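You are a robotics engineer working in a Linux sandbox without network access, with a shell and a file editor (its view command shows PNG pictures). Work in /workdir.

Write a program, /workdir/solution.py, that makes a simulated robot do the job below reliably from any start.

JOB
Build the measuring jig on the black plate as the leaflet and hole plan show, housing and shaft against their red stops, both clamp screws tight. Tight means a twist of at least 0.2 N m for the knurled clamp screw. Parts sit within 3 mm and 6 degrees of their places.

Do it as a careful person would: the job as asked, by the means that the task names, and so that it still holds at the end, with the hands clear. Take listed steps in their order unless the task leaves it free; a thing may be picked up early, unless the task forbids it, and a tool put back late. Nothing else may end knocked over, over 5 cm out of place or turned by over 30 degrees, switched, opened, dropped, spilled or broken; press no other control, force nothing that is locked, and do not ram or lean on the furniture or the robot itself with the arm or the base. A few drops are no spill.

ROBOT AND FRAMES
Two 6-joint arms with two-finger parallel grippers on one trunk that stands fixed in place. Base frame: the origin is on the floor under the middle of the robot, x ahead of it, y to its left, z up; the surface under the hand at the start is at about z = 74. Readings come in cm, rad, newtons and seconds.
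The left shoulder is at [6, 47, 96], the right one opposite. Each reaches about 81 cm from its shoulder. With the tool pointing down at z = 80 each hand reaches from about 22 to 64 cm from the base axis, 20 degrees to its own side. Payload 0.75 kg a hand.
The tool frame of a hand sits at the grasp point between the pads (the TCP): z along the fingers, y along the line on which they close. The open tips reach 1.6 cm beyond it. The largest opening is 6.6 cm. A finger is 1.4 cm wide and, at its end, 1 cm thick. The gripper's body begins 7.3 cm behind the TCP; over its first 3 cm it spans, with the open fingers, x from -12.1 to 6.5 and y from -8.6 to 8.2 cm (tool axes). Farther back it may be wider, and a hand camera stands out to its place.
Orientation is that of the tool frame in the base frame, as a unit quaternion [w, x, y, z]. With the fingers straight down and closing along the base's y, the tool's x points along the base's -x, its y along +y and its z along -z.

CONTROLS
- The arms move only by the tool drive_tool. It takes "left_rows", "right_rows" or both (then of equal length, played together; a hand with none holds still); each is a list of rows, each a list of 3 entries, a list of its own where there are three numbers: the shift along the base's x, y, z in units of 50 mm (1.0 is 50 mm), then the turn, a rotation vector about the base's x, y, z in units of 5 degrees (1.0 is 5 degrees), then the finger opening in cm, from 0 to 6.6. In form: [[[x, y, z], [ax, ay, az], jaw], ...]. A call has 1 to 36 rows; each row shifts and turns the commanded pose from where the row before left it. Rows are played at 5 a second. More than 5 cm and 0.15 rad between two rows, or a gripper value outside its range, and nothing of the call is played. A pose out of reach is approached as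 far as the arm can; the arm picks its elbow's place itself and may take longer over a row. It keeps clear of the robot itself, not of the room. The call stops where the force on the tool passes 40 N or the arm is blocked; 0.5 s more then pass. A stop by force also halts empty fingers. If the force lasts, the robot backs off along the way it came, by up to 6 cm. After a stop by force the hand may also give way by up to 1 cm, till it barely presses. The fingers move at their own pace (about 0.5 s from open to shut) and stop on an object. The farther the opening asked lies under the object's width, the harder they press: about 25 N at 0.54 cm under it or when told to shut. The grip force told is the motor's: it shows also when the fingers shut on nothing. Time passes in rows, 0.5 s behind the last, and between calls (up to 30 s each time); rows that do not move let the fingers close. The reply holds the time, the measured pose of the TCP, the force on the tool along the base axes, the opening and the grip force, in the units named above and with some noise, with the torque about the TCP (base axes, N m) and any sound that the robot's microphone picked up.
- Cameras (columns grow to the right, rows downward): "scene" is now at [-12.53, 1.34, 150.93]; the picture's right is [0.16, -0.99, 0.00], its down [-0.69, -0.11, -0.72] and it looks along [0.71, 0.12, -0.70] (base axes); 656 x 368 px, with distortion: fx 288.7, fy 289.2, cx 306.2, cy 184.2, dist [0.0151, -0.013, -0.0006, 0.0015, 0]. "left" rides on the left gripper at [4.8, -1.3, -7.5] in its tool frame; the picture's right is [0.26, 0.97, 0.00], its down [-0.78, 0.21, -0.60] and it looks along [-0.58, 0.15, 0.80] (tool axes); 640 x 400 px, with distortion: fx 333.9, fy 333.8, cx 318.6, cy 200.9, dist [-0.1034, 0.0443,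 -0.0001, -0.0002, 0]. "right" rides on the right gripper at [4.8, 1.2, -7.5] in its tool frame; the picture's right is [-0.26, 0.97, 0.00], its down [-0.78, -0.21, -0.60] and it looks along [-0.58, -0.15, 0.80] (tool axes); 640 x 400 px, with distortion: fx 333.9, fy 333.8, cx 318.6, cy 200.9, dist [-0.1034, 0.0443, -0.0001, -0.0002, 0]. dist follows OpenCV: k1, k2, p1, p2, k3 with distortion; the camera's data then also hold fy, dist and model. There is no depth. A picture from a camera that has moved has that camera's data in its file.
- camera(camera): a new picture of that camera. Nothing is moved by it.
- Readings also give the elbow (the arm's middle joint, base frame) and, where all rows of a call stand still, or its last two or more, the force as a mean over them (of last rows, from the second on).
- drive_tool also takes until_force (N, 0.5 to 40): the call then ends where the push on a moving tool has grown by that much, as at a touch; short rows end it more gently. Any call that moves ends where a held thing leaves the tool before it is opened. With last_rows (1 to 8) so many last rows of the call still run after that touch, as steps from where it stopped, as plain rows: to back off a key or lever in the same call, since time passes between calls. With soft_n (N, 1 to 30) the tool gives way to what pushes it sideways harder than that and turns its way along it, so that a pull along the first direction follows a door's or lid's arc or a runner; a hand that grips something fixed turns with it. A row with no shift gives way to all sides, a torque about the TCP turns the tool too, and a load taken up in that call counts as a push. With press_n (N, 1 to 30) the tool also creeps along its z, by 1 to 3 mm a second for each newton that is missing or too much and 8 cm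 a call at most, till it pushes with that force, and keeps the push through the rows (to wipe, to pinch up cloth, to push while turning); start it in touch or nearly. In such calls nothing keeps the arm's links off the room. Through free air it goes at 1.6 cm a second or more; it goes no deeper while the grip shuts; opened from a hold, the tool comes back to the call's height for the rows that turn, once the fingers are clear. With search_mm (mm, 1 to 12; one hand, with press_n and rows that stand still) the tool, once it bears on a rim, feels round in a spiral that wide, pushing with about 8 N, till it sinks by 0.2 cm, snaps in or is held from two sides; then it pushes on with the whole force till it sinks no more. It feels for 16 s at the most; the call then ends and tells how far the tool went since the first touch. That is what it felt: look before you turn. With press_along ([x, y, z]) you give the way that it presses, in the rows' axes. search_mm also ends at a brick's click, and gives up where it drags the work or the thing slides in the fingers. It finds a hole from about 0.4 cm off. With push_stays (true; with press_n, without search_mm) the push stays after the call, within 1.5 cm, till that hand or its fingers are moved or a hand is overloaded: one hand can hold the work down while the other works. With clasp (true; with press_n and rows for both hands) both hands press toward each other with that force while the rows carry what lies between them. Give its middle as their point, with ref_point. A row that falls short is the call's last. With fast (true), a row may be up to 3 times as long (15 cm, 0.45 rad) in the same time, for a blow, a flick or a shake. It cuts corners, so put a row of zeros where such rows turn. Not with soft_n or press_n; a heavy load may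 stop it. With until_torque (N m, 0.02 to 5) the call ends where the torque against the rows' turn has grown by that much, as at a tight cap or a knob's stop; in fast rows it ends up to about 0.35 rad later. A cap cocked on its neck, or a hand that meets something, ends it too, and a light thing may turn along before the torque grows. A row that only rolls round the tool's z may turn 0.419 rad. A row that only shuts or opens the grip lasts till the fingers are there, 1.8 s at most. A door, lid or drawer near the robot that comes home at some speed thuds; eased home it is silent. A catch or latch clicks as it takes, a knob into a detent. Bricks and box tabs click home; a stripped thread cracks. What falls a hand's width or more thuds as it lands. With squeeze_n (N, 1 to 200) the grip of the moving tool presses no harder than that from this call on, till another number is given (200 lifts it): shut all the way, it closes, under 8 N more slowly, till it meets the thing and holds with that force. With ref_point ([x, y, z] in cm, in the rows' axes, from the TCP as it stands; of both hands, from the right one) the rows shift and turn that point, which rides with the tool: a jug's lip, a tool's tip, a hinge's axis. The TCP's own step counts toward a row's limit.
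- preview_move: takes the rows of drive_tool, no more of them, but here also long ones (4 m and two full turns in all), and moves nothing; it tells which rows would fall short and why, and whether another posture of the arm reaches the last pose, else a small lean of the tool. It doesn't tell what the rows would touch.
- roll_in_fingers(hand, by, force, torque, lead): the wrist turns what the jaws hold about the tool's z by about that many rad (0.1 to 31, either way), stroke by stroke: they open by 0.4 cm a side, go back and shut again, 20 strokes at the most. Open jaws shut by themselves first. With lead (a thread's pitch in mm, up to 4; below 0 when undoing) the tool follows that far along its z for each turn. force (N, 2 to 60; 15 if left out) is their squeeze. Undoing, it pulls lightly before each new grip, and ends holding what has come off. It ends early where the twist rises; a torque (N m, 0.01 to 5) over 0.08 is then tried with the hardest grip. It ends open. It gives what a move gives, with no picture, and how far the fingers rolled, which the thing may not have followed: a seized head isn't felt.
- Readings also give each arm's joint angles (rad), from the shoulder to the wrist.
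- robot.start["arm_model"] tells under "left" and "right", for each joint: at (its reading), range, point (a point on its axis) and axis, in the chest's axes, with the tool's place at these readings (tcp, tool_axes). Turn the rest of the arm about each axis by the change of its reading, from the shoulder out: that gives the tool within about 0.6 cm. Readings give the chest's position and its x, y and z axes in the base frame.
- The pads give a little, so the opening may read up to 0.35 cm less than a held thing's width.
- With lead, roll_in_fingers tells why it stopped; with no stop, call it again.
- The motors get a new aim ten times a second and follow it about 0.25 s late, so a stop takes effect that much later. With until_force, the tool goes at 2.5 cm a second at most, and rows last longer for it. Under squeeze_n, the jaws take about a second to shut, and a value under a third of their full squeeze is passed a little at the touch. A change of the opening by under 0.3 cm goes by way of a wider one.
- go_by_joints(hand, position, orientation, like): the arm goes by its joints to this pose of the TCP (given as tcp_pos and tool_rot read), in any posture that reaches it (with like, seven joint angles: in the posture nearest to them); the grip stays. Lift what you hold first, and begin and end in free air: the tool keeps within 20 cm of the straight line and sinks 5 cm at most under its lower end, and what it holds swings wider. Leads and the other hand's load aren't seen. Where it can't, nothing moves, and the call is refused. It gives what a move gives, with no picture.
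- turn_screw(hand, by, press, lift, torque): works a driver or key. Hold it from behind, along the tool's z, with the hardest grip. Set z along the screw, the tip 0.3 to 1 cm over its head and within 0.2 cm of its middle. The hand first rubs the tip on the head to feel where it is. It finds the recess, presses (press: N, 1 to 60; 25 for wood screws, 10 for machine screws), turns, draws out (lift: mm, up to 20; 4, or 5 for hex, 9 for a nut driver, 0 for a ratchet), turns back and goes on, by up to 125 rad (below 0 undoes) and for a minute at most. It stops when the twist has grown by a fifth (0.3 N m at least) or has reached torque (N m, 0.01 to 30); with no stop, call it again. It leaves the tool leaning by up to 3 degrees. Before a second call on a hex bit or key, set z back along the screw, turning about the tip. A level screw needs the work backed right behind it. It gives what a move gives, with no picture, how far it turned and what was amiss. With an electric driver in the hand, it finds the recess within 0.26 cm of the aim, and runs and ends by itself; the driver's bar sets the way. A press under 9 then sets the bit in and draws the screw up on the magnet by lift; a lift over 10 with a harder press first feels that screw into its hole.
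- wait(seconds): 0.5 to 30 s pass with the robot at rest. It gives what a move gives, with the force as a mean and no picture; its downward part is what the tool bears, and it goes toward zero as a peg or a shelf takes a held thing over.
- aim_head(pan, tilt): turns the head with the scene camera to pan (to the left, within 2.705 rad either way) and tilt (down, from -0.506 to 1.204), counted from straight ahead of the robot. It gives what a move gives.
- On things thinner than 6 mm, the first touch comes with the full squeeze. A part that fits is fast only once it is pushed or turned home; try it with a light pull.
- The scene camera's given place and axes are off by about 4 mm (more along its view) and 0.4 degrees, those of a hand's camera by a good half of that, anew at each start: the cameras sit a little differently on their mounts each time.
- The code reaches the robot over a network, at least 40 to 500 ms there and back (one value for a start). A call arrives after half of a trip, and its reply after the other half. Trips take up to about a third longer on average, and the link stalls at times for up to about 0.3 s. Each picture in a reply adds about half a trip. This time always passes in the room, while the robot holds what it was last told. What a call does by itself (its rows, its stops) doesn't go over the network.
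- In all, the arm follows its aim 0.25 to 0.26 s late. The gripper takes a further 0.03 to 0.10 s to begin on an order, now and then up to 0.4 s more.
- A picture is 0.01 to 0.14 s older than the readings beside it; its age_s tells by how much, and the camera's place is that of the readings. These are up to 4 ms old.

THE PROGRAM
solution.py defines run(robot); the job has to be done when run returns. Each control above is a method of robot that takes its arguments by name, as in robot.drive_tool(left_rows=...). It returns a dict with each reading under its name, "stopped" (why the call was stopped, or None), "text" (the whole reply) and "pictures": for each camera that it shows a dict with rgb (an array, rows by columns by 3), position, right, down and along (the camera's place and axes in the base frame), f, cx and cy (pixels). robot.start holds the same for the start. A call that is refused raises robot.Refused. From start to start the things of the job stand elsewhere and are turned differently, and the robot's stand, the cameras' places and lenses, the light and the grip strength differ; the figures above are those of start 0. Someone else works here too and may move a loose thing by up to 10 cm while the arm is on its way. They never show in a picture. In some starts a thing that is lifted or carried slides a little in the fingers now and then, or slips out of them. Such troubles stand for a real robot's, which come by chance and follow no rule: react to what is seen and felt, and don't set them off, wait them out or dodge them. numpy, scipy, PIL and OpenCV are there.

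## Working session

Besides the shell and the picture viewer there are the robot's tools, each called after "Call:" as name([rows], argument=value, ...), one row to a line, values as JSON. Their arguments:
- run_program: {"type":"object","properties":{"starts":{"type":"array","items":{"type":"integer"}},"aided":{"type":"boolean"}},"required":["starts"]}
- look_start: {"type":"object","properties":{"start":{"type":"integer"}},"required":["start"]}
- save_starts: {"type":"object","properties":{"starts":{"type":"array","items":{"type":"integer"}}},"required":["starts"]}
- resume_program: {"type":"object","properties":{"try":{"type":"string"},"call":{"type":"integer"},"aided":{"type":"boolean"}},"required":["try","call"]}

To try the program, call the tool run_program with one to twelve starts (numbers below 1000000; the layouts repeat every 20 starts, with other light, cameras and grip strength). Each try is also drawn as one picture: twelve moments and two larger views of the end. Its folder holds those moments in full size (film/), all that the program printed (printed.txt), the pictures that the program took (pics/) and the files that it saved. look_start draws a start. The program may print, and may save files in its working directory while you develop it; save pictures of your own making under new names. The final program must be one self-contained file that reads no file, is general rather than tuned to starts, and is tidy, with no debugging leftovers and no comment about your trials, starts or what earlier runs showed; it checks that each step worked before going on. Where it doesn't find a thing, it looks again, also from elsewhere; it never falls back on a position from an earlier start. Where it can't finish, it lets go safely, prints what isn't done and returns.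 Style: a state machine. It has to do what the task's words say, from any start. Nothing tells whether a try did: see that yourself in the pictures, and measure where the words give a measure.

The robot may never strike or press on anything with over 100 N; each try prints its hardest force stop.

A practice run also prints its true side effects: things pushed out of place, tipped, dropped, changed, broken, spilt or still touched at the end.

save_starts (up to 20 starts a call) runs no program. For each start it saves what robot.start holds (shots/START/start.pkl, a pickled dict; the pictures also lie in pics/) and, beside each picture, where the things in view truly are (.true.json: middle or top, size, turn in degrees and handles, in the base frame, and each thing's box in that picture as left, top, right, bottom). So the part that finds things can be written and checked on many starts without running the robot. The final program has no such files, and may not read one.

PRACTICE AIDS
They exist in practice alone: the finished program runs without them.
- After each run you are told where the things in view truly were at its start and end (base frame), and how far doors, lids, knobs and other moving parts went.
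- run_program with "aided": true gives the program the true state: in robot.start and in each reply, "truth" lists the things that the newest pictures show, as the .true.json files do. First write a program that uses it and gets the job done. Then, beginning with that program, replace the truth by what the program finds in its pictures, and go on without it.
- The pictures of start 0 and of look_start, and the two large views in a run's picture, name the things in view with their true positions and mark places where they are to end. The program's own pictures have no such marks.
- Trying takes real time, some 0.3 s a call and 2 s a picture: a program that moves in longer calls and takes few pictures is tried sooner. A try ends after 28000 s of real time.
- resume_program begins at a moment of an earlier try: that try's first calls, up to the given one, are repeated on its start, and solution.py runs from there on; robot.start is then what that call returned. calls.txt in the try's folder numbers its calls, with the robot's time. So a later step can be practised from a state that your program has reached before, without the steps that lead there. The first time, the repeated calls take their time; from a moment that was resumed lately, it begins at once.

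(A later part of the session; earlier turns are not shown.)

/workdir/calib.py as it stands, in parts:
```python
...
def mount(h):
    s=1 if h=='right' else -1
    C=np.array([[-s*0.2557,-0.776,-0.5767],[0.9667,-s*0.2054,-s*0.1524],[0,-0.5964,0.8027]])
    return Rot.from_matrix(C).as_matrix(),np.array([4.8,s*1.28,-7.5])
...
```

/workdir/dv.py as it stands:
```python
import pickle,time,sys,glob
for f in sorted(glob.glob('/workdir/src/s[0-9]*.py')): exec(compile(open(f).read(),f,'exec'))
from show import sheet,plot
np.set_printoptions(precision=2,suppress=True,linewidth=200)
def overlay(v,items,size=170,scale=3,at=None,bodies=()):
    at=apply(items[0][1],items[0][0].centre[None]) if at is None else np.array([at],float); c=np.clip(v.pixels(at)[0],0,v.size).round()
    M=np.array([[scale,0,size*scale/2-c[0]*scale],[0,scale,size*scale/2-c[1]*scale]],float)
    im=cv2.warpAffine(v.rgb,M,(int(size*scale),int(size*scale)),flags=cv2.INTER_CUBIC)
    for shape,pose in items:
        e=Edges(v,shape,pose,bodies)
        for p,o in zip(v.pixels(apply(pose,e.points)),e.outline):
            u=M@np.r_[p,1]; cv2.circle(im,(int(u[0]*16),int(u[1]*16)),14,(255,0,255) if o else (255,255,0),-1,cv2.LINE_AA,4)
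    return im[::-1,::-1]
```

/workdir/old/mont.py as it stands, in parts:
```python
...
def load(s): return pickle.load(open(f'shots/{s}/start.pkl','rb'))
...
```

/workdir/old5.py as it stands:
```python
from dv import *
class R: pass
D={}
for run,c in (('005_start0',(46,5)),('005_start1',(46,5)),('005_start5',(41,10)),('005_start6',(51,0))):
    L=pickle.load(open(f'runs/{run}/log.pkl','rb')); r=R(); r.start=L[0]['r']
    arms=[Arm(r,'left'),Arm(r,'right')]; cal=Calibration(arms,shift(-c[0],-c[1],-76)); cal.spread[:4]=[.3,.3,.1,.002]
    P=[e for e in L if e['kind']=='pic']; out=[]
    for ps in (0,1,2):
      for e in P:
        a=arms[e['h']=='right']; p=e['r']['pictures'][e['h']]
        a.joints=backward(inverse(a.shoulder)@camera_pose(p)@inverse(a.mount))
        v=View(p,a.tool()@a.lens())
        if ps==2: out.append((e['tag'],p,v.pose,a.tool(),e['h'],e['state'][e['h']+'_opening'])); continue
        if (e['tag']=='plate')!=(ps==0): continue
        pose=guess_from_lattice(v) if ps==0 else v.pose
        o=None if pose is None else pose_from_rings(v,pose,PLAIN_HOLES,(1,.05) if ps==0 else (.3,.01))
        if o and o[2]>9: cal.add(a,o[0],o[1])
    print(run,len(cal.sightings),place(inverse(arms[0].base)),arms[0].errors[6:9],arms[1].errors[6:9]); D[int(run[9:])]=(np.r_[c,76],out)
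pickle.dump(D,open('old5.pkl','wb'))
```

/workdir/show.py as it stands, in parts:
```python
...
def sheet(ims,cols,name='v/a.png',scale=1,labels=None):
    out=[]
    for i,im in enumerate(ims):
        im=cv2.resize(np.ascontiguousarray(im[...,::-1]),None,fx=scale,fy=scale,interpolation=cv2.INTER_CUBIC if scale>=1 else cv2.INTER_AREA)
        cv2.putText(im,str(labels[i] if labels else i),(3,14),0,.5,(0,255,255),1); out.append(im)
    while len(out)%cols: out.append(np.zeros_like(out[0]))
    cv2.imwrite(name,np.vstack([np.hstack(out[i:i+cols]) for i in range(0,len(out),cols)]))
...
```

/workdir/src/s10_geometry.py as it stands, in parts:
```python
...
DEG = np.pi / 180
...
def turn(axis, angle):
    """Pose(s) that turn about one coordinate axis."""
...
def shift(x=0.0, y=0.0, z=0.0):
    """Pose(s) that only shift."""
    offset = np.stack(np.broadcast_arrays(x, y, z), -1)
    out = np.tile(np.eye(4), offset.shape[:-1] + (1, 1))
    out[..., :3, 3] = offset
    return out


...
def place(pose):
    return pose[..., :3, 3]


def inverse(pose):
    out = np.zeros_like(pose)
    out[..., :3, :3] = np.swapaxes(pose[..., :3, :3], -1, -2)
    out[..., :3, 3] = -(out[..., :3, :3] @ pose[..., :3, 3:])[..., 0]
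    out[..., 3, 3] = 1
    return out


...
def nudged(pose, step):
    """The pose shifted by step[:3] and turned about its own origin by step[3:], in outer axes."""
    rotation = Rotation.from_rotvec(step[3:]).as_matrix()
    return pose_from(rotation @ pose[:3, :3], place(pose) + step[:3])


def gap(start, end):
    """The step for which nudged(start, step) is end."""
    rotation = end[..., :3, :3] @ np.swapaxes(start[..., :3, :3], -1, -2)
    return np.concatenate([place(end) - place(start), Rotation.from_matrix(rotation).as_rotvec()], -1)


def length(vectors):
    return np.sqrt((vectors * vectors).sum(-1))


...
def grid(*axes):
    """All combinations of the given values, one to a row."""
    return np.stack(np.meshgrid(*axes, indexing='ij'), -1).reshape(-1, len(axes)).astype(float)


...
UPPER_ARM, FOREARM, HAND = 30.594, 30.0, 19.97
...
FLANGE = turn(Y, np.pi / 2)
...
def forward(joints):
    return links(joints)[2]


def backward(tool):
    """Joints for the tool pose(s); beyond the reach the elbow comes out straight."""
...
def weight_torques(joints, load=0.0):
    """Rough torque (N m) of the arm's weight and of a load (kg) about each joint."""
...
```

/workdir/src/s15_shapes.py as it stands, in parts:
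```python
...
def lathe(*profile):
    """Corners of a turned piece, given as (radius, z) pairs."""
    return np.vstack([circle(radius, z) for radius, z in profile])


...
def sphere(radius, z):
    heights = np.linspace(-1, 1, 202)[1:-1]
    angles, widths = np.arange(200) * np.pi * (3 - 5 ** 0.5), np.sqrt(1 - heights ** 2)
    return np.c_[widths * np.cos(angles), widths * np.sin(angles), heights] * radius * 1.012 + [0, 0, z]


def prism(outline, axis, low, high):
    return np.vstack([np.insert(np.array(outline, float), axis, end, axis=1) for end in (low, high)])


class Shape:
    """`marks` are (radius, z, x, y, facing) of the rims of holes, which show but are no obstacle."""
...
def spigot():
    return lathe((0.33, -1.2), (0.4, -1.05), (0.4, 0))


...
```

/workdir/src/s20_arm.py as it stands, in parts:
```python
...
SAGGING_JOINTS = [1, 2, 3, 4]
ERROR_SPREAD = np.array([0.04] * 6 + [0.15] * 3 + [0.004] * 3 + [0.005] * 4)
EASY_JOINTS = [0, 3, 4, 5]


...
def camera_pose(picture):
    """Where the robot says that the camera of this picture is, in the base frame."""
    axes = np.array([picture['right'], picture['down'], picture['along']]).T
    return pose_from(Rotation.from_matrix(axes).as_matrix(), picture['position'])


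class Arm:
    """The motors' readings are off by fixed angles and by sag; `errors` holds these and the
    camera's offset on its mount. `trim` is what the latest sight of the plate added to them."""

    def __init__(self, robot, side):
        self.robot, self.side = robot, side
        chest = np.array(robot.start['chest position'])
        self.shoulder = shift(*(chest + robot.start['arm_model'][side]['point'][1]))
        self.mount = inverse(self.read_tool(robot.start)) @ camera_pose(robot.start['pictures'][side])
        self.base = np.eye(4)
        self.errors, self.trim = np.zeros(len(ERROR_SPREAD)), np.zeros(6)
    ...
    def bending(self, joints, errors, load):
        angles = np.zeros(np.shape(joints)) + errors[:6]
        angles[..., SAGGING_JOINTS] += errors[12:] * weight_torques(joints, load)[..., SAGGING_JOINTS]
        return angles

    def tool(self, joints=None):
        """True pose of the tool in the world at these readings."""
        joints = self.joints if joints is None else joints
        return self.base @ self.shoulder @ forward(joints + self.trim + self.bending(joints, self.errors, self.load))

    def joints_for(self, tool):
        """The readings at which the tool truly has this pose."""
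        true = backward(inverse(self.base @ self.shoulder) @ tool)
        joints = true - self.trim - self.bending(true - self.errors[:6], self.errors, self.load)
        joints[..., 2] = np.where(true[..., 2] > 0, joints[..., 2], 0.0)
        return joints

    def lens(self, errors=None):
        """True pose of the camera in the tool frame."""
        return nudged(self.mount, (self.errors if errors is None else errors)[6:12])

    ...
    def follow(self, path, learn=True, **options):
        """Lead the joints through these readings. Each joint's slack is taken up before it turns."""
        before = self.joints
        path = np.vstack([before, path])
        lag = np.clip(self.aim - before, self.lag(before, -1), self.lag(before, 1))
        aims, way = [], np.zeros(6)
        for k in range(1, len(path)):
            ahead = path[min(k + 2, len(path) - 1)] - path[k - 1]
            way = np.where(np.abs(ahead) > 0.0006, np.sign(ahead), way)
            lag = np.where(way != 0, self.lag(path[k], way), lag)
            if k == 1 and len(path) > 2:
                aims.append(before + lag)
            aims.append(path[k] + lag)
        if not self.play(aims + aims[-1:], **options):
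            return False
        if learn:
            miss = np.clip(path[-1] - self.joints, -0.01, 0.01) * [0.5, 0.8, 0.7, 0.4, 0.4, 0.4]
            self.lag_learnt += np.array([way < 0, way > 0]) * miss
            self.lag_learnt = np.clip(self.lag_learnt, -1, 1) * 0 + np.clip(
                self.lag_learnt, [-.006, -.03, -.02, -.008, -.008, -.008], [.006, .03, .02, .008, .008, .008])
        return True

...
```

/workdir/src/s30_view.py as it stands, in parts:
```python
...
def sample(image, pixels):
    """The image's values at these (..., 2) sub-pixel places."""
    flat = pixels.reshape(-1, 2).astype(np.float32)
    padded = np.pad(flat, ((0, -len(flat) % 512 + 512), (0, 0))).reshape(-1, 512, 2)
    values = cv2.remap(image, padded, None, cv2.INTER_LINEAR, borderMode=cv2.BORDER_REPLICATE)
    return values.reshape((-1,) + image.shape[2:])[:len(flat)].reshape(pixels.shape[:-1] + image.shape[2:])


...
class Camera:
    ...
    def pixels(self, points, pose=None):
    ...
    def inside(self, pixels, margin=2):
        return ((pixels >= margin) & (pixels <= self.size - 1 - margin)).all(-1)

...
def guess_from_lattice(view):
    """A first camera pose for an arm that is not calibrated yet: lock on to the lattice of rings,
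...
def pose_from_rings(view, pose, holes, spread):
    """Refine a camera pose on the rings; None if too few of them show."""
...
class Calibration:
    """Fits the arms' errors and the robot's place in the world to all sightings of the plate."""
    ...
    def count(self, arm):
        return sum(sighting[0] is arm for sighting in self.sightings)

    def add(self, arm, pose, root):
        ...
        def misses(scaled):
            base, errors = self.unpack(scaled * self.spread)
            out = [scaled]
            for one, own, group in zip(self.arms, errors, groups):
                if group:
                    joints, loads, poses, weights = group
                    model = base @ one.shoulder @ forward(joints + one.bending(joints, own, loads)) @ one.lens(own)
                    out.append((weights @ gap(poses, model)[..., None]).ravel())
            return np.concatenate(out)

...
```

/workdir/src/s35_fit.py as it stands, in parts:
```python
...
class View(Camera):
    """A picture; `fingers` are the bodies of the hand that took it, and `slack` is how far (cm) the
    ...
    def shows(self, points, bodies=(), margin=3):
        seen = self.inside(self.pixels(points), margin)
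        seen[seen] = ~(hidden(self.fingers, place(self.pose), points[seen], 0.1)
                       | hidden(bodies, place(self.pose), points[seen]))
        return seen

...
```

View /workdir/v/a.png

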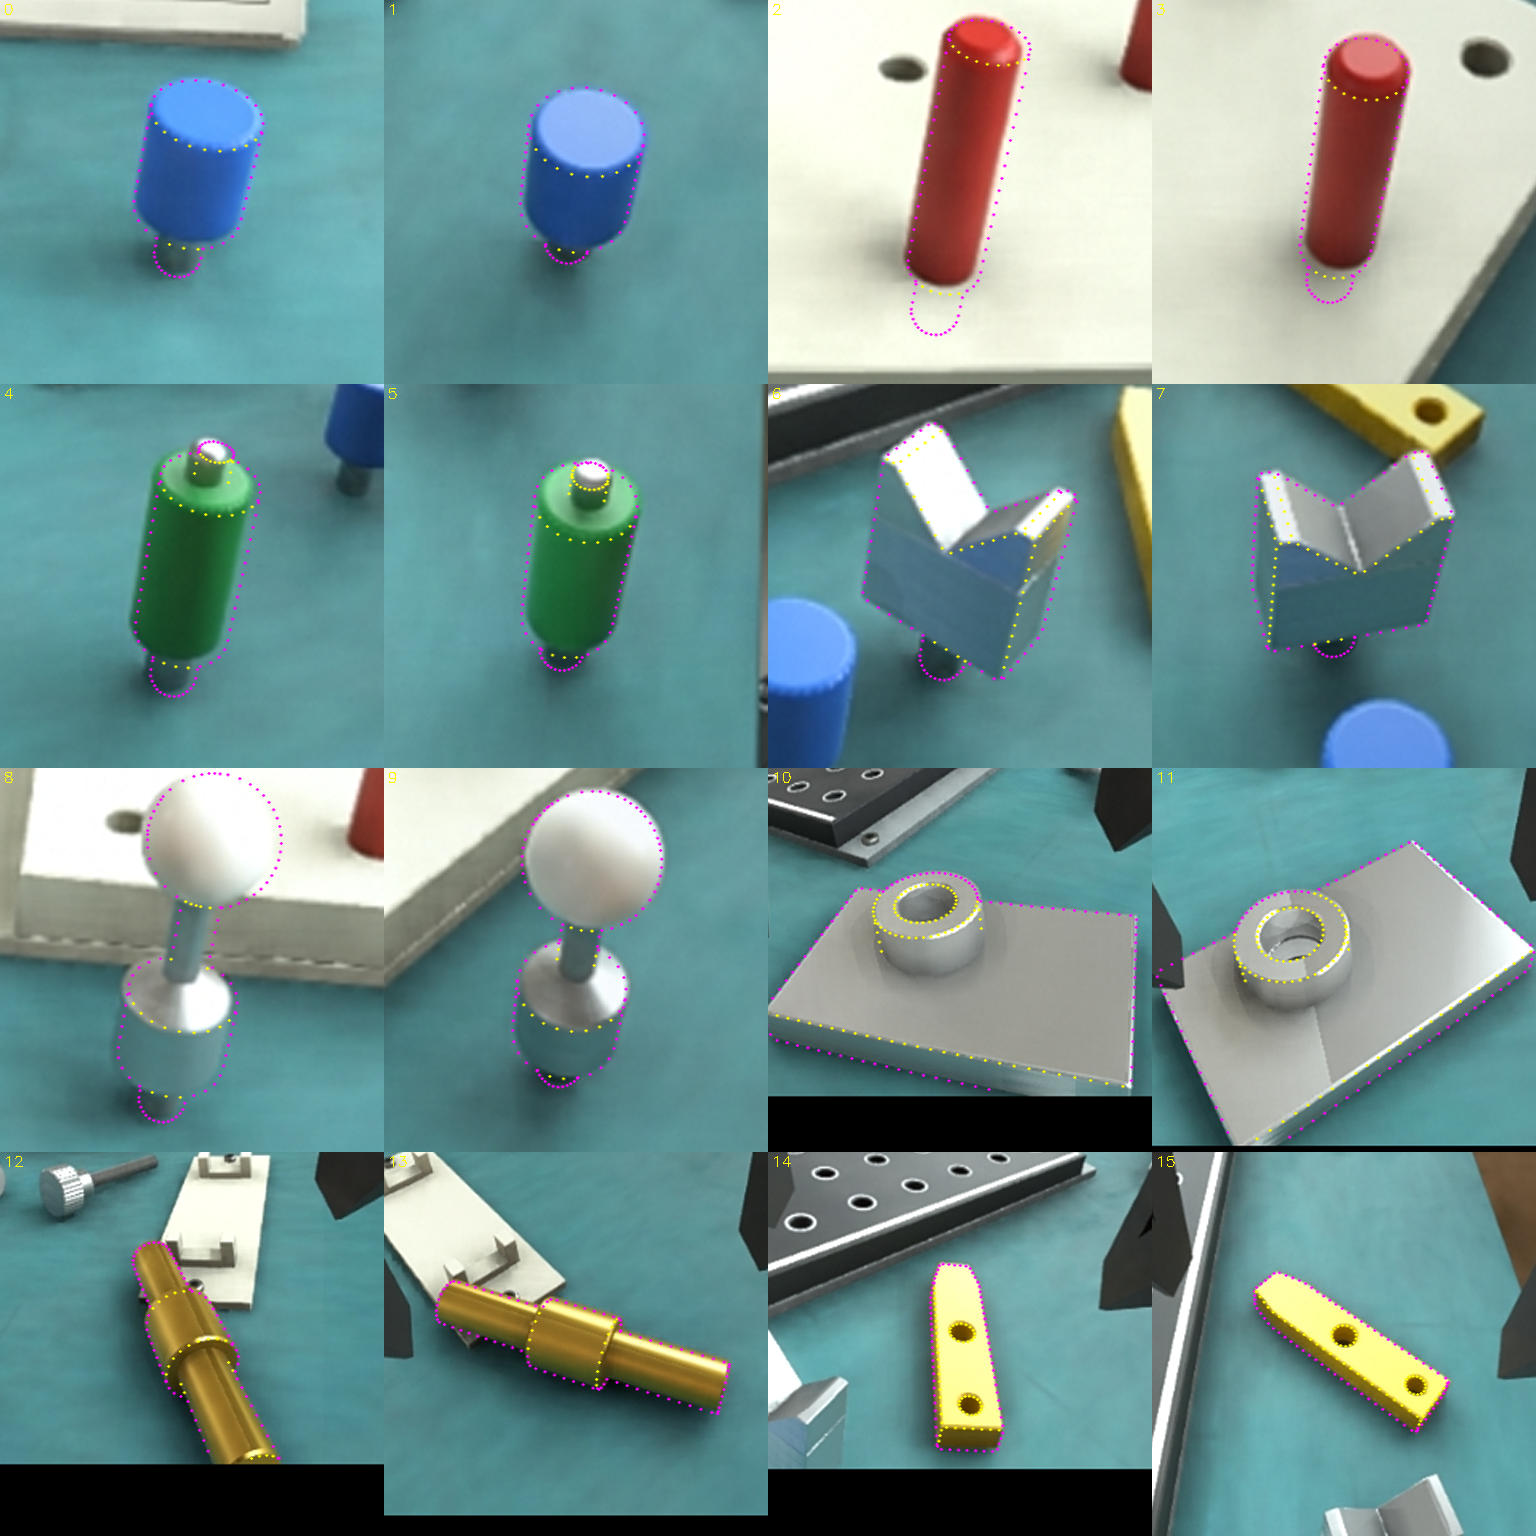

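```bash
cd /workdir; cat > t2.py <<'E'
from dv import *
class R: pass
import os
if not os.path.exists('sight.pkl'):
  S={}
  for run,c in (('004_start0',(46,5)),('004_start20',(46,5)),('004_start40',(46,5)),('004_start15',(46,5)),('005_start0',(46,5)),('005_start1',(46,5)),('005_start5',(41,10))):
    L=pickle.load(open(f'runs/{run}/log.pkl','rb')); r=R(); r.start=L[0]['r']
    arms=[Arm(r,'left'),Arm(r,'right')]; cal=Calibration(arms,shift(-c[0],-c[1],-76)); out=[]
    for ps in (0,1):
      for e in [e for e in L if e['kind']=='pic']:
        a=arms[e['h']=='right']; p=e['r']['pictures'][e['h']]
        a.joints=backward(inverse(a.shoulder)@camera_pose(p)@inverse(a.mount)); v=View(p,a.tool()@a.lens())
        if (e.get('tag','plate')=='plate' or run[:3]=='004')!=(ps==0): continue
        pose=guess_from_lattice(v) if ps==0 else v.pose
        o=None if pose is None else pose_from_rings(v,pose,PLAIN_HOLES,(1,.05) if ps==0 else (.3,.01))
        if o and o[2]>12:
            if cal.count(a)<5: cal.add(a,o[0],o[1])
            out.append((e['h'],a.joints,o[0],o[1]))
    S[run]=(c,out,{a.side:(a.shoulder,a.mount) for a in arms})
  pickle.dump(S,open('sight.pkl','wb'))
S=pickle.load(open('sight.pkl','rb'))
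names=dict(off=[.04]*6,mt=[.2]*3,mr=[.004]*3,sag=[.005]*4,bt=[.2]*3,br=[.01]*2,ln=[.2]*3,tr=[.04]*2,tt=[.3]*2,gain=[.005]*6)
def model(q,P,sh,mount):
    q2=q+P['off']+P['gain']*(q-q.mean(0)); q2[:,1:5]+=P['sag']*weight_torques(q)[:,1:5]
    w,u,b,r,p,s=q2.T; l=P['ln']
    T=shift(*P['bt'])@turn(X,P['br'][0])@turn(Y,P['br'][1])@turn(Z,w)@turn(Y,u)@shift(z=UPPER_ARM+l[0])@turn(Y,b-np.pi/2)@shift(x=FOREARM+l[1])@turn(X,r)@turn(Y,p)@turn(X,s)@FLANGE@shift(*P['tt'],HAND+l[2])@turn(X,P['tr'][0])@turn(Y,P['tr'][1])
    return sh@T@nudged(mount,np.r_[P['mt'],P['mr']])
for use in ([],['sag'],['bt'],['bt','br'],['ln'],['tr','tt'],['gain'],['sag','bt','br'],['sag','tr','tt'],['sag','ln'],list(names)[3:]):
  use=['off','mt','mr']+use; res=[]; show=[]
  for run,(c,out,G) in S.items():
    for h in('left','right'):
      O=[o for o in out if o[0]==h]
      if len(O)<9: continue
      q=np.array([o[1] for o in O]); T=np.array([o[2] for o in O])
      def un(x):
          P={k:np.zeros(len(v)) for k,v in names.items()}; i=0
          for k in use: P[k]=x[i:i+len(names[k])]*names[k]; i+=len(names[k])
          return P
      def f(x): return np.r_[(gap(T,shift(-c[0],-c[1],-76.02)@model(q,un(x),*G[h]))/([.03]*3+[.001]*3)).ravel(),x]
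      n=sum(len(names[k]) for k in use); r=least_squares(f,np.zeros(n)); res.append(2*r.cost/len(O)/6); show.append((run,h,{k:(v*(1 if k in('mt','bt','ln','tt') else 1e3)).round(2).tolist() for k,v in un(r.x).items() if k in use}))
  print(use[3:],np.array(res),'%.2f'%np.mean(res))
for s in show: print(s)
E
python3 t2.py
```

```text
[] [ 3.03  3.95  3.78 12.35  1.34  1.08  1.19  3.23] 3.74
['sag'] [2.82 3.58 3.55 9.69 0.86 0.61 1.17 3.12] 3.18
['bt'] [1.82 2.19 2.3  1.7  0.38 0.32 0.84 2.72] 1.53
['bt', 'br'] [1.71 2.08 2.1  1.13 0.35 0.3  0.66 2.46] 1.35
['ln'] [3.02 3.87 3.63 2.48 0.66 0.72 1.1  3.02] 2.31
['tr', 'tt'] [ 3.02  3.94  3.76 12.32  1.33  1.03  1.18  3.21] 3.72
['gain'] [2.3  3.11 3.08 6.79 0.63 0.5  1.16 3.03] 2.57
['sag', 'bt', 'br'] [1.34 1.74 1.69 1.13 0.34 0.29 0.62 2.45] 1.20
['sag', 'tr', 'tt'] [2.81 3.57 3.53 9.66 0.85 0.58 1.16 3.1 ] 3.16
['sag', 'ln'] [2.82 3.53 3.45 2.35 0.6  0.46 1.07 3.01] 2.16
['sag', 'bt', 'br', 'ln', 'tr', 'tt', 'gain'] [1.   1.29 1.32 1.   0.26 0.25 0.55 2.34] 1.00
('004_start0', 'left', {'off': [6.24, 26.84, -11.92, -14.89, 46.08, 12.18], 'mt': [0.04, -0.02, -0.07], 'mr': [0.04, 0.01, 0.15], 'sag': [-0.39, -4.25, -0.1, 5.07], 'bt': [0.46, 0.29, 0.46], 'br': [2.6, -2.93], 'ln': [-0.06, -0.18, -0.07], 'tr': [0.36, 2.4], 'tt': [0.09, -0.05], 'gain': [-2.42, 4.46, 8.51, 0.04, 9.91, -0.23]})
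('004_start20', 'left', {'off': [3.99, 30.42, -13.51, -15.62, 45.89, 17.85], 'mt': [0.01, -0.03, -0.15], 'mr': [-0.0, -0.24, 0.23], 'sag': [-0.52, -4.71, 0.7, 5.32], 'bt': [0.52, 0.34, 0.51], 'br': [3.31, -2.27], 'ln': [-0.09, -0.24, -0.15], 'tr': [-1.82, 0.28], 'tt': [0.03, -0.07], 'gain': [-2.49, 5.27, 9.51, -0.59, 11.57, -0.29]})
('004_start40', 'left', {'off': [4.57, 29.38, -13.91, -16.22, 45.41, 11.54], 'mt': [0.05, 0.01, -0.3], 'mr': [-0.23, -0.42, 0.07], 'sag': [-0.41, -4.78, -0.21, 5.32], 'bt': [0.55, 0.26, 0.57], 'br': [4.88, -2.26], 'ln': [-0.1, -0.2, -0.3], 'tr': [-4.83, -0.28], 'tt': [0.12, 0.02], 'gain': [-1.63, 4.31, 8.56, 0.7, 9.93, 0.01]})
('004_start15', 'left', {'off': [22.78, -11.12, 8.69, -61.49, -25.52, -55.47], 'mt': [0.03, -0.04, -0.05], 'mr': [0.06, 0.01, -0.49], 'sag': [-0.09, -0.71, 1.08, -0.45], 'bt': [-0.58, 0.05, 0.04], 'br': [-4.11, 6.33], 'ln': [-0.16, -0.07, -0.05], 'tr': [-3.75, -0.34], 'tt': [0.07, -0.09], 'gain': [5.63, 3.05, 0.33, -0.59, -1.72, -0.67]})
('005_start0', 'left', {'off': [10.26, 9.38, -9.28, -7.64, 45.73, 13.63], 'mt': [0.05, -0.02, -0.14], 'mr': [0.0, -0.12, 0.16], 'sag': [0.19, 0.21, -0.29, -0.64], 'bt': [0.37, -0.01, 0.08], 'br': [-5.2, 0.28], 'ln': [-0.12, 0.05, -0.14], 'tr': [0.05, 1.86], 'tt': [0.11, -0.06], 'gain': [-1.64, -0.51, -4.48, 0.42, 0.74, -0.78]})
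('005_start0', 'right', {'off': [-1.6, -2.18, -1.05, -2.01, 6.64, -21.53], 'mt': [0.03, -0.01, -0.04], 'mr': [0.01, -0.05, -0.19], 'sag': [0.26, 1.74, -0.53, -1.16], 'bt': [0.28, -0.06, 0.09], 'br': [2.64, 3.78], 'ln': [0.07, -0.05, -0.04], 'tr': [-2.81, -4.92], 'tt': [0.06, -0.02], 'gain': [-1.45, -0.99, -1.33, 1.04, 1.5, -0.36]})
('005_start1', 'left', {'off': [9.53, -1.31, -7.36, -22.51, 21.18, 18.62], 'mt': [0.05, -0.03, -0.32], 'mr': [-0.12, -0.45, 0.21], 'sag': [0.61, -0.13, 1.03, -1.37], 'bt': [0.13, 0.08, -0.06], 'br': [-2.33, 1.48], 'ln': [-0.07, -0.03, -0.32], 'tr': [-2.79, -0.38], 'tt': [0.12, -0.06], 'gain': [0.42, 0.71, 1.84, 1.53, -0.06, -0.13]})
('005_start5', 'left', {'off': [-15.23, -26.19, -1.38, 12.85, -27.07, -38.69], 'mt': [0.0, 0.07, 0.0], 'mr': [-0.2, -0.02, -0.52], 'sag': [0.92, 0.2, 0.39, -1.57], 'bt': [-0.26, 0.18, -0.13], 'br': [15.47, 7.57], 'ln': [-0.13, -0.05, 0.0], 'tr': [0.15, -2.73], 'tt': [0.0, 0.15], 'gain': [5.91, -0.45, 2.81, 0.13, -0.62, 0.04]})
```

```bash
cd /workdir; python3 - <<'E'
import re
s=open('src/s20_arm.py').read()
s=s.replace("ERROR_SPREAD = np.array([0.04] * 6 + [0.15] * 3 + [0.004] * 3 + [0.005] * 4)",
"""OFFSETS, LENS, SAG, FOOT = slice(0, 6), slice(6, 12), slice(12, 16), slice(16, 22)
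ERROR_SPREAD = np.repeat([0.04, 0.18, 0.004, 0.002, 0.35, 0.005], [6, 3, 3, 4, 3, 3])""")
s=s.replace('''    """The motors' readings are off by fixed angles and by sag; `errors` holds these and the
    camera's offset on its mount. `trim` is what the latest sight of the plate added to them."""''','''    """`errors` holds how far the joints' readings, the camera's mount and the arm's foot are off,
    and how much the links sag. `trim` is what the latest sight of the plate added to the joints."""''')
s=s.replace("errors[:6]\n        angles[..., SAGGING_JOINTS] += errors[12:]","errors[OFFSETS]\n        angles[..., SAGGING_JOINTS] += errors[SAG]")
s=s.replace("return self.base @ self.shoulder @ forward(joints + self.trim","return self.foot(self.base, self.errors) @ forward(joints + self.trim")
s=s.replace("backward(inverse(self.base @ self.shoulder) @ tool)","backward(inverse(self.foot(self.base, self.errors)) @ tool)")
s=s.replace("true - self.errors[:6]","true - self.errors[OFFSETS]").replace("errors)[6:12])","errors)[LENS])")
s=s.replace("    def tool(self, joints=None):","    def foot(self, base, errors):\n        return nudged(base @ self.shoulder, errors[FOOT])\n\n    def tool(self, joints=None):")
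s=s.replace("""np.clip(self.lag_learnt, -1, 1) * 0 + np.clip(
                self.lag_learnt, [-.006, -.03, -.02, -.008, -.008, -.008], [.006, .03, .02, .008, .008, .008])""","np.clip(self.lag_learnt, -LAG_RANGE, LAG_RANGE)")
s=s.replace("EASY_JOINTS = [0, 3, 4, 5]","EASY_JOINTS = [0, 3, 4, 5]\nLAG_RANGE = np.array([0.006, 0.03, 0.02, 0.008, 0.008, 0.008])")
open('src/s20_arm.py','w').write(s)
s=open('src/s30_view.py').read()
s=s.replace("model = base @ one.shoulder @ forward(","model = one.foot(base, own) @ forward(")
open('src/s30_view.py','w').write(s)
E
python3 old5.py
cat >> dv.py <<'E'
def rect(v,z,xr,yr,ppc=30,step=1):
    xs=np.arange(xr[1],xr[0],-1/ppc); ys=np.arange(yr[1],yr[0],-1/ppc)
    px=v.pixels(grid(xs,ys,[z])).reshape(len(xs),len(ys),2); im=sample(v.rgb,px)*v.inside(px)[...,None]; im=np.ascontiguousarray(im,np.uint8)
    for a in np.arange(np.ceil(xr[0]),xr[1],step):
        for b in np.arange(np.ceil(yr[0]),yr[1],step):
            cv2.drawMarker(im,(int((yr[1]-b)*ppc),int((xr[1]-a)*ppc)),(255,0,0) if a%5==0 and b%5==0 else (255,0,255),cv2.MARKER_CROSS,7 if a%5==0 and b%5==0 else 3)
    for a in np.arange(np.ceil(xr[0]/5)*5,xr[1],5): cv2.putText(im,'%d'%a,(0,int((xr[1]-a)*ppc)+4),0,.45,(255,255,0))
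    for b in np.arange(np.ceil(yr[0]/5)*5,yr[1],5): cv2.putText(im,'%d'%b,(int((yr[1]-b)*ppc)-8,len(xs)-4),0,.45,(255,255,0))
    return im
E
cat > t.py <<'E'
from dv import *
D=pickle.load(open('old5.pkl','rb')); P=D[1][1]; V=[View(p[1],p[2]) for p in P]
ims=[rect(V[14],0,(-14,12),(18,44),24),rect(V[13],0,(-14,12),(18,44),24),rect(V[50],0,(-12,14),(0,26),24),rect(V[42],-2,(2,28),(-42,-16),24),rect(V[46],-1.7,(-10,16),(-48,-22),24),rect(V[45],-1.7,(-10,16),(-48,-22),24)]
sheet(ims,3)
E
python3 t.py
```

```text
005_start0 29 [45.65  5.01 75.98] [ 0.14 -0.08 -0.18] [ 0.1  -0.02 -0.04]
005_start1 27 [45.85  4.93 76.01] [ 0.17 -0.11 -0.58] [ 0.03 -0.16  0.02]
005_start5 15 [41.17  9.99 76.01] [0.05 0.23 0.05] [ 0.27  0.01 -0.33]
005_start6 12 [50.92  0.09 76.02] [ 0.21  0.02 -0.41] [-0.2  -0.08  0.24]
```

View /workdir/v/a.png

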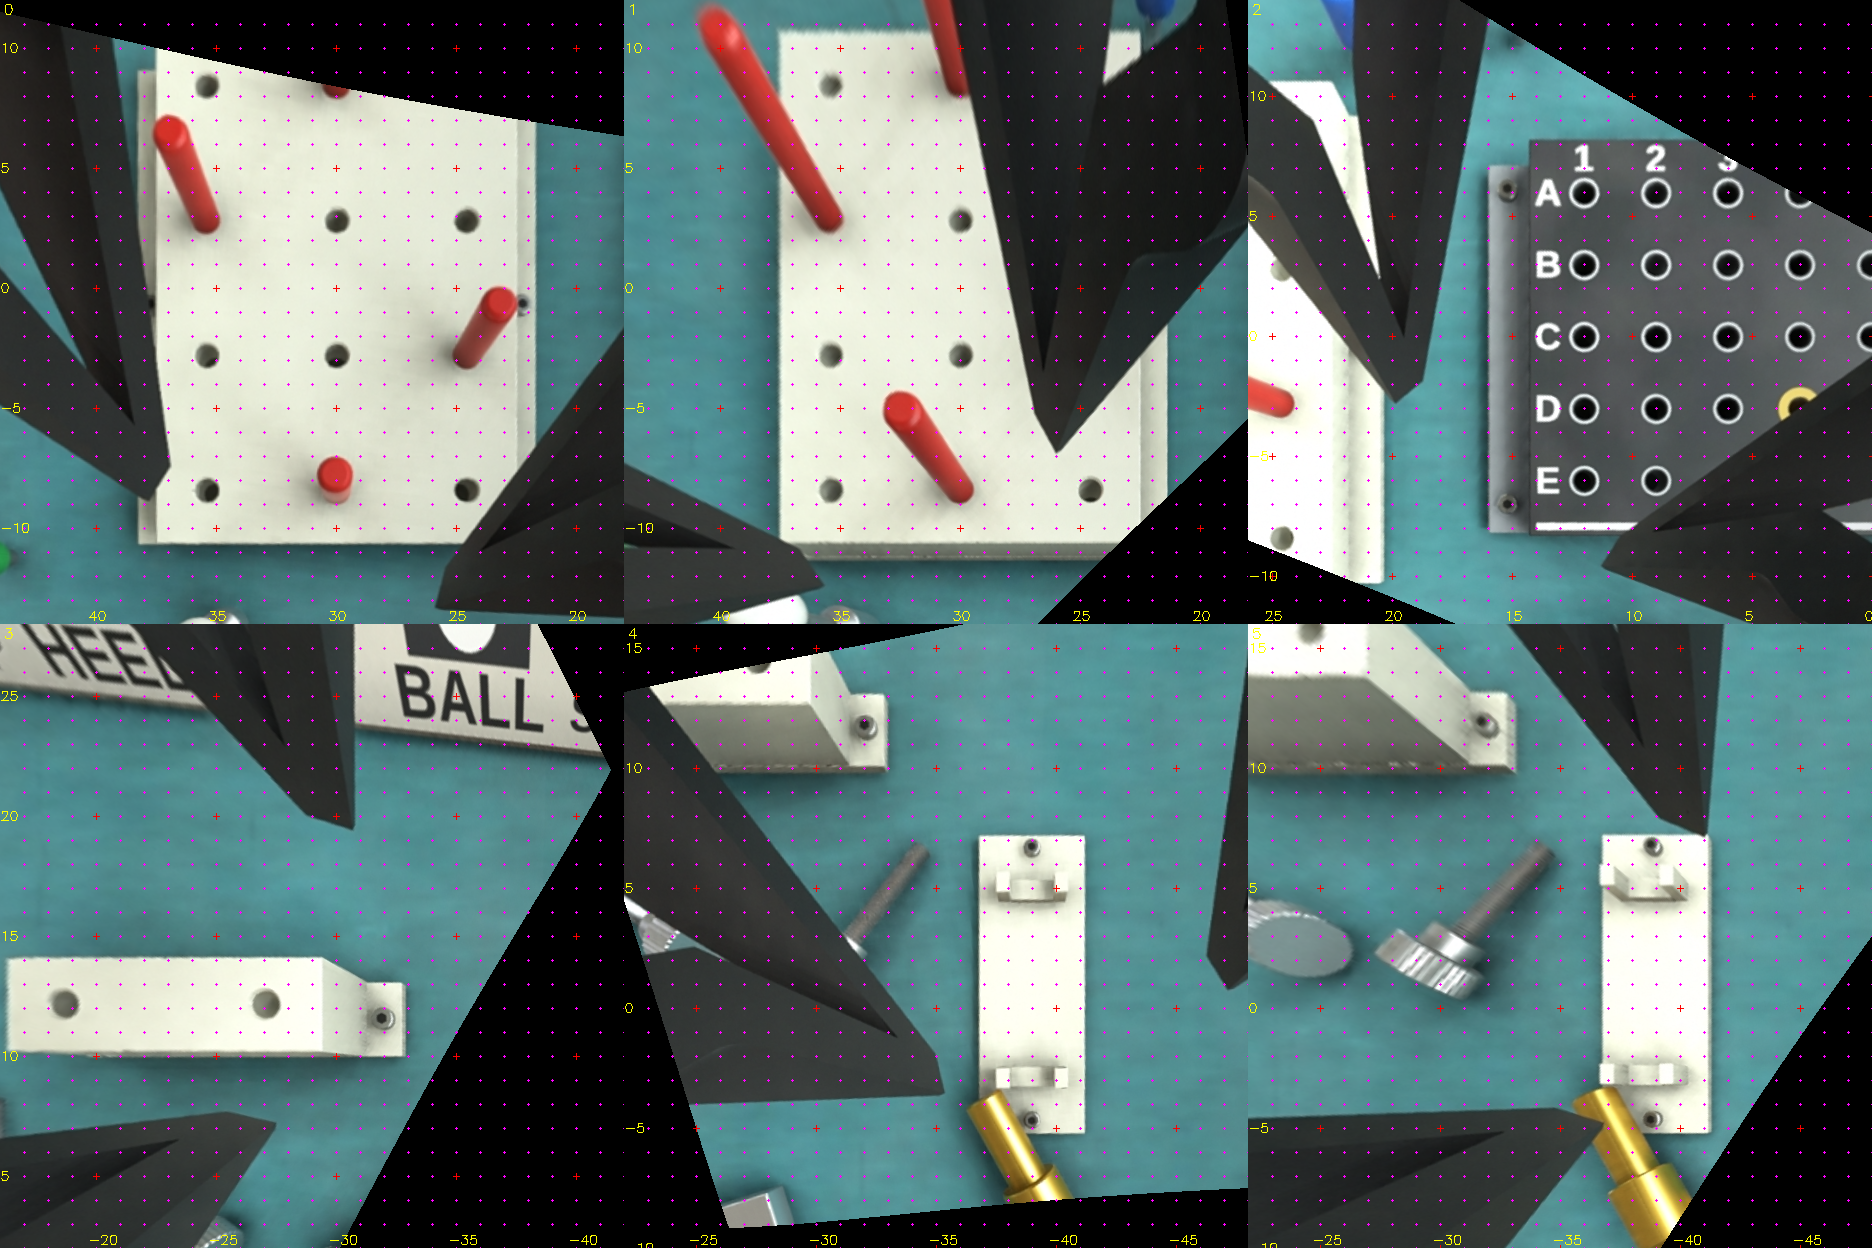

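```bash
cd /workdir; cat > tune.py <<'E'
from dv import *
D=pickle.load(open('old5.pkl','rb'))
def fingers(tool,op):
    return [(Shape([np.array([(x*w,s*(op/2+y),z) for x in(-1,1) for w,ys,z in((.5,(-.05,.35),1.7),(2.95,(.3,2.8),-5.3),(2.4,(.3,3),-7.3)) for y in ys])]),tool) for s in(-1,1)]
VV={r:[View(p[1],p[2],fingers(p[3],p[5]),slack=.15) for p in D[r][1]] for r in (1,5,6)}
def tune(name,make,par,sets,spread,step=.06,rounds=3):
    par=dict(par); sets=[list(s) for s in sets]
    for s in sets: s[0]=fit(make(**par),s[0],s[1],spread,s[2],reaches=(.6,.4,.3,.2,.12,.07,.05))[0]
    def ev(p):
        sh=make(**p); o=[fit(sh,T,V,spread,B,reaches=(.12,.07,.05)) for T,V,B in sets]; return sum(a[1]*a[2] for a in o)/sum(a[2] for a in o)
    b=b0=ev(par)
    for it in range(rounds):
        for k in par:
            for sg in(1,-1):
                n=0
                while 1:
                    q=dict(par); q[k]+=sg*step/2**it
                    try: e=ev(q)
                    except Exception: break
                    if e>b+1e-4 and q[k]>0: b,par=e,q; n+=1
                    else: break
                if n: break
    print(name,'%.3f->%.3f'%(b0,b),{k:round(v,3) for k,v in par.items()},place(sets[0][0]),flush=True); return make(**par),sets
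def data(pre,sh):
    G={}
    for run in VV:
        for (tag,*_),v in zip(D[run][1],VV[run]):
            if isinstance(tag,dict) and tag['name'][:3]==pre and (tag['tilt']<5 or pre=='bra'):
                T=shift(*(tag['centre']-D[run][0]))@turn(Z,tag['yaw']*DEG)@(turn(X,np.pi/2) if sh is SHAFT else np.eye(4))@shift(*-sh.centre)
                G.setdefault(str(tag),(T,[],[]))[1].append(v)
    return list(G.values())
def ch(r,a,b,c): return lathe((r-c,a),(r,a+c),(r,b-c),(r-c,b))
sp=[.5,.5,.3,.05,.05,.1]; out=[]
def near(at,n=6,run=1,d=32):
    V=[v for v in VV[run] if v.shows(np.array([at],float),margin=25)[0] and length(place(v.pose)-at)<d]; return sorted(V,key=lambda v:length(place(v.pose)-at))[:n]
box=lambda x,y,a,b: grid([-x,x],[-y,y],[a,b])
if __name__=='__main__':
  if sys.argv[1]=='a':
    out+=[tune('rest',lambda r,h,c,s:Shape([rod(s,-1.2,0),ch(r,0,h,c)]),dict(r=.9,h=2,c=.1,s=.38),data('blu',REST),sp)]
    RK=[(Shape([box(10.65,7.55,-2,0.05)]),shift(0,30,0))]
    out+=[tune('stop',lambda r,h,c:Shape([ch(r,0,h,c)]),dict(r=.6,h=4.4,c=.12),data('red',STOP),sp)]
    out+=[tune('heel',lambda r,h,c,p,ph,pc:Shape([spigot(),ch(r,0,h,c),lathe((p,h),(p,h+ph-pc),(p-pc,h+ph))]),dict(r=.8,h=3.2,c=.1,p=.3,ph=.6,pc=.1),data('gre',HEEL),sp)]
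    out+=[tune('ball',lambda r,h,k,s,c,z:Shape([spigot(),lathe((r-c,0),(r,c),(r,h),(s,k)),rod(s,k,3.6),sphere(1,z)]),dict(r=.9,h=1.4,k=1.9,s=.3,c=.1,z=4.4),data('whi',BALL),sp)]
    out+=[tune('vee',lambda w,t,a,b,h,s:Shape([rod(s,-1.2,0)]+[prism([(0,0),(k*w,0),(k*w,h),(k*a,h),(0,b)],Y,-t,t) for k in(-1,1)]),dict(w=1.4,t=.7,a=1.15,b=1.85,h=3,s=.38),data('ste',VEE),sp)]
    out+=[tune('shaft',lambda r,l,R,a,b,c:Shape([ch(r,-l,l,c),ch(R,-a,b,c)],spacing=.35),dict(r=.8,l=5,R=1.2,a=1.2,b=1.2,c=.08),data('bra',SHAFT),sp)]
    out+=[tune('strap',lambda n,k,r1,r2,x1,x2:Shape([prism([(x,s*y) for x,y in((-3.8,n),(-k,.9),(3.8,.9)) for s in(-1,1)],Z,0,1)],[(r,1,x,0,1) for r,x in((r1,x1-1),(r2,x2))],.3),dict(n=.6,k=2.7,r1=.45,r2=.35,x1=1,x2=3),data('yel',STRAP)[:2],sp)]
  else:
    out+=[tune('housing',lambda a,b,r,i,h:Shape([grid([-a,10.8-a],[b-6.6,b],[0,h]),rod(r,h,2.8)],[(i,2.8,0,0,1)],.4),dict(a=4.1,b=2.4,r=1.75,i=1.05,h=1.2),data('alu',HOUSING),sp)]
    T=shift(3.1,-31.3,-1.0)@turn(Z,np.arctan2(3.0,-3.5))@turn(Y,81*DEG)
    out+=[tune('screw',lambda s,l,c,a,R,b:Shape([rod(s,-l,0),rod(c,0,a),ch(R,a,a+b,.06)]),dict(s=.4,l=4.8,c=.8,a=.9,R=1.3,b=1.1),[(T,near([4,-32,-1]),[])],[1,1,.5,.2,.2,.3],.1)]
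    out+=[tune('pinrack',lambda x,y,f,t,h:Shape([box(x,y,t,h),box(x,f,0,t)],spacing=.8),dict(x=10.65,y=7.55,f=9.2,t=.35,h=2.1),[(shift(0,30,-2),near([0,30,0],8),[])],[.5,.5,.1,.003,.003,.01],.12)]
    out+=[tune('plate',lambda x,y,f,t,h:Shape([box(x,y,t,h),box(x,f,0,t)],spacing=.8),dict(x=8.25,y=14.3,f=16.5,t=.35,h=2.0),[(shift(0,0,-2),near([0,12,0],5)+near([0,-12,0],5),[])],[.1,.1,.1,.003,.003,.01],.12)]
    out+=[tune('srack',lambda x,y,f,t,h,r,o:Shape([box(x,y,t,h),box(x,f,0,t)],[(r,h,0,o,1),(r,h,0,-o,1)],spacing=.5),dict(x=1.5,y=5.2,f=6.8,t=.35,h=3.4,r=.45,o=3.2),[(shift(11.5,-26,-2),near([11.5,-26,0]),[])],[.5,.5,.1,.003,.003,.01],.16)]
    out+=[tune('cradle',lambda x,y,t,a,w,h,d:Shape([box(x,y,0,t)]+[box(d,.25,t,h)+[s*a,k*w,0] for s in(-1,1) for k in(-1,1)],spacing=.5),dict(x=6.2,y=2.2,t=.3,a=3.8,w=1.15,h=1.8,d=.4),[(shift(1,-39,-2),near([1,-39,-1]),[])],[.5,.5,.1,.003,.003,.01],.12)]
    sheet([overlay(v,[(sh,S[0][0])],size=400 if sh.radius>9 else 240 if sh.radius>3.9 else 120,scale=.96 if sh.radius>9 else 1.6 if sh.radius>3.9 else 3.2) for sh,S in out[1:] for v in S[0][1][:4]],4)
E
export OMP_NUM_THREADS=1 OPENBLAS_NUM_THREADS=1; (python3 tune.py a > a.txt 2>&1 &) ; python3 tune.py b; sleep 20; cat a.txt
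```

```text
housing 0.901->0.927 {'a': 4.13, 'b': 2.34, 'r': 1.75, 'i': 1.08, 'h': 1.17} [-11.69 -22.74  -2.07]
screw 0.719->0.794 {'s': 0.3, 'l': 4.95, 'c': 0.8, 'a': 0.9, 'R': 1.3, 'b': 1.2} [  2.56 -31.7   -0.82]
pinrack 0.757->0.863 {'x': 10.65, 'y': 7.61, 'f': 9.02, 't': 0.41, 'h': 2.04} [ 0.26 30.03 -2.22]
plate 0.693->0.850 {'x': 8.25, 'y': 14.45, 'f': 16.38, 't': 0.05, 'h': 2.06} [ 0.16 -0.11 -2.14]
srack 0.682->0.889 {'x': 1.5, 'y': 5.0, 'f': 6.4, 't': 0.07, 'h': 3.48, 'r': 0.45, 'o': 3.2} [ 11.51 -26.26  -1.72]
cradle 0.769->0.823 {'x': 6.2, 'y': 2.2, 't': 0.24, 'a': 3.8, 'w': 1.15, 'h': 1.56, 'd': 0.4} [  1.02 -38.95  -1.98]
rest 0.858->0.904 {'r': 0.9, 'h': 1.97, 'c': 0.025, 's': 0.38} [14.51 14.89 -0.8 ]
stop 0.880->0.914 {'r': 0.585, 'h': 4.595, 'c': 0.18} [-8.4  30.03 -0.03]
heel 0.851->0.881 {'r': 0.785, 'h': 3.185, 'c': 0.025, 'p': 0.3, 'ph': 0.6, 'pc': 0.1} [-17.35  18.76  -0.84]
ball 0.772->0.799 {'r': 0.9, 'h': 1.43, 'k': 1.825, 's': 0.285, 'c': 0.01, 'z': 4.46} [-14.22  34.74  -0.84]
vee 0.842->0.849 {'w': 1.4, 't': 0.7, 'a': 1.12, 'b': 1.88, 'h': 3.03, 's': 0.395} [-13.85   7.99  -0.85]
shaft 0.795->0.926 {'r': 0.8, 'l': 5.075, 'R': 1.2, 'a': 1.32, 'b': 1.32, 'c': 0.02} [ -7.97 -39.44  -0.92]
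strap 0.931->0.932 {'n': 0.6, 'k': 2.64, 'r1': 0.45, 'r2': 0.35, 'x1': 1, 'x2': 3} [-13.31   0.89  -2.11]
```

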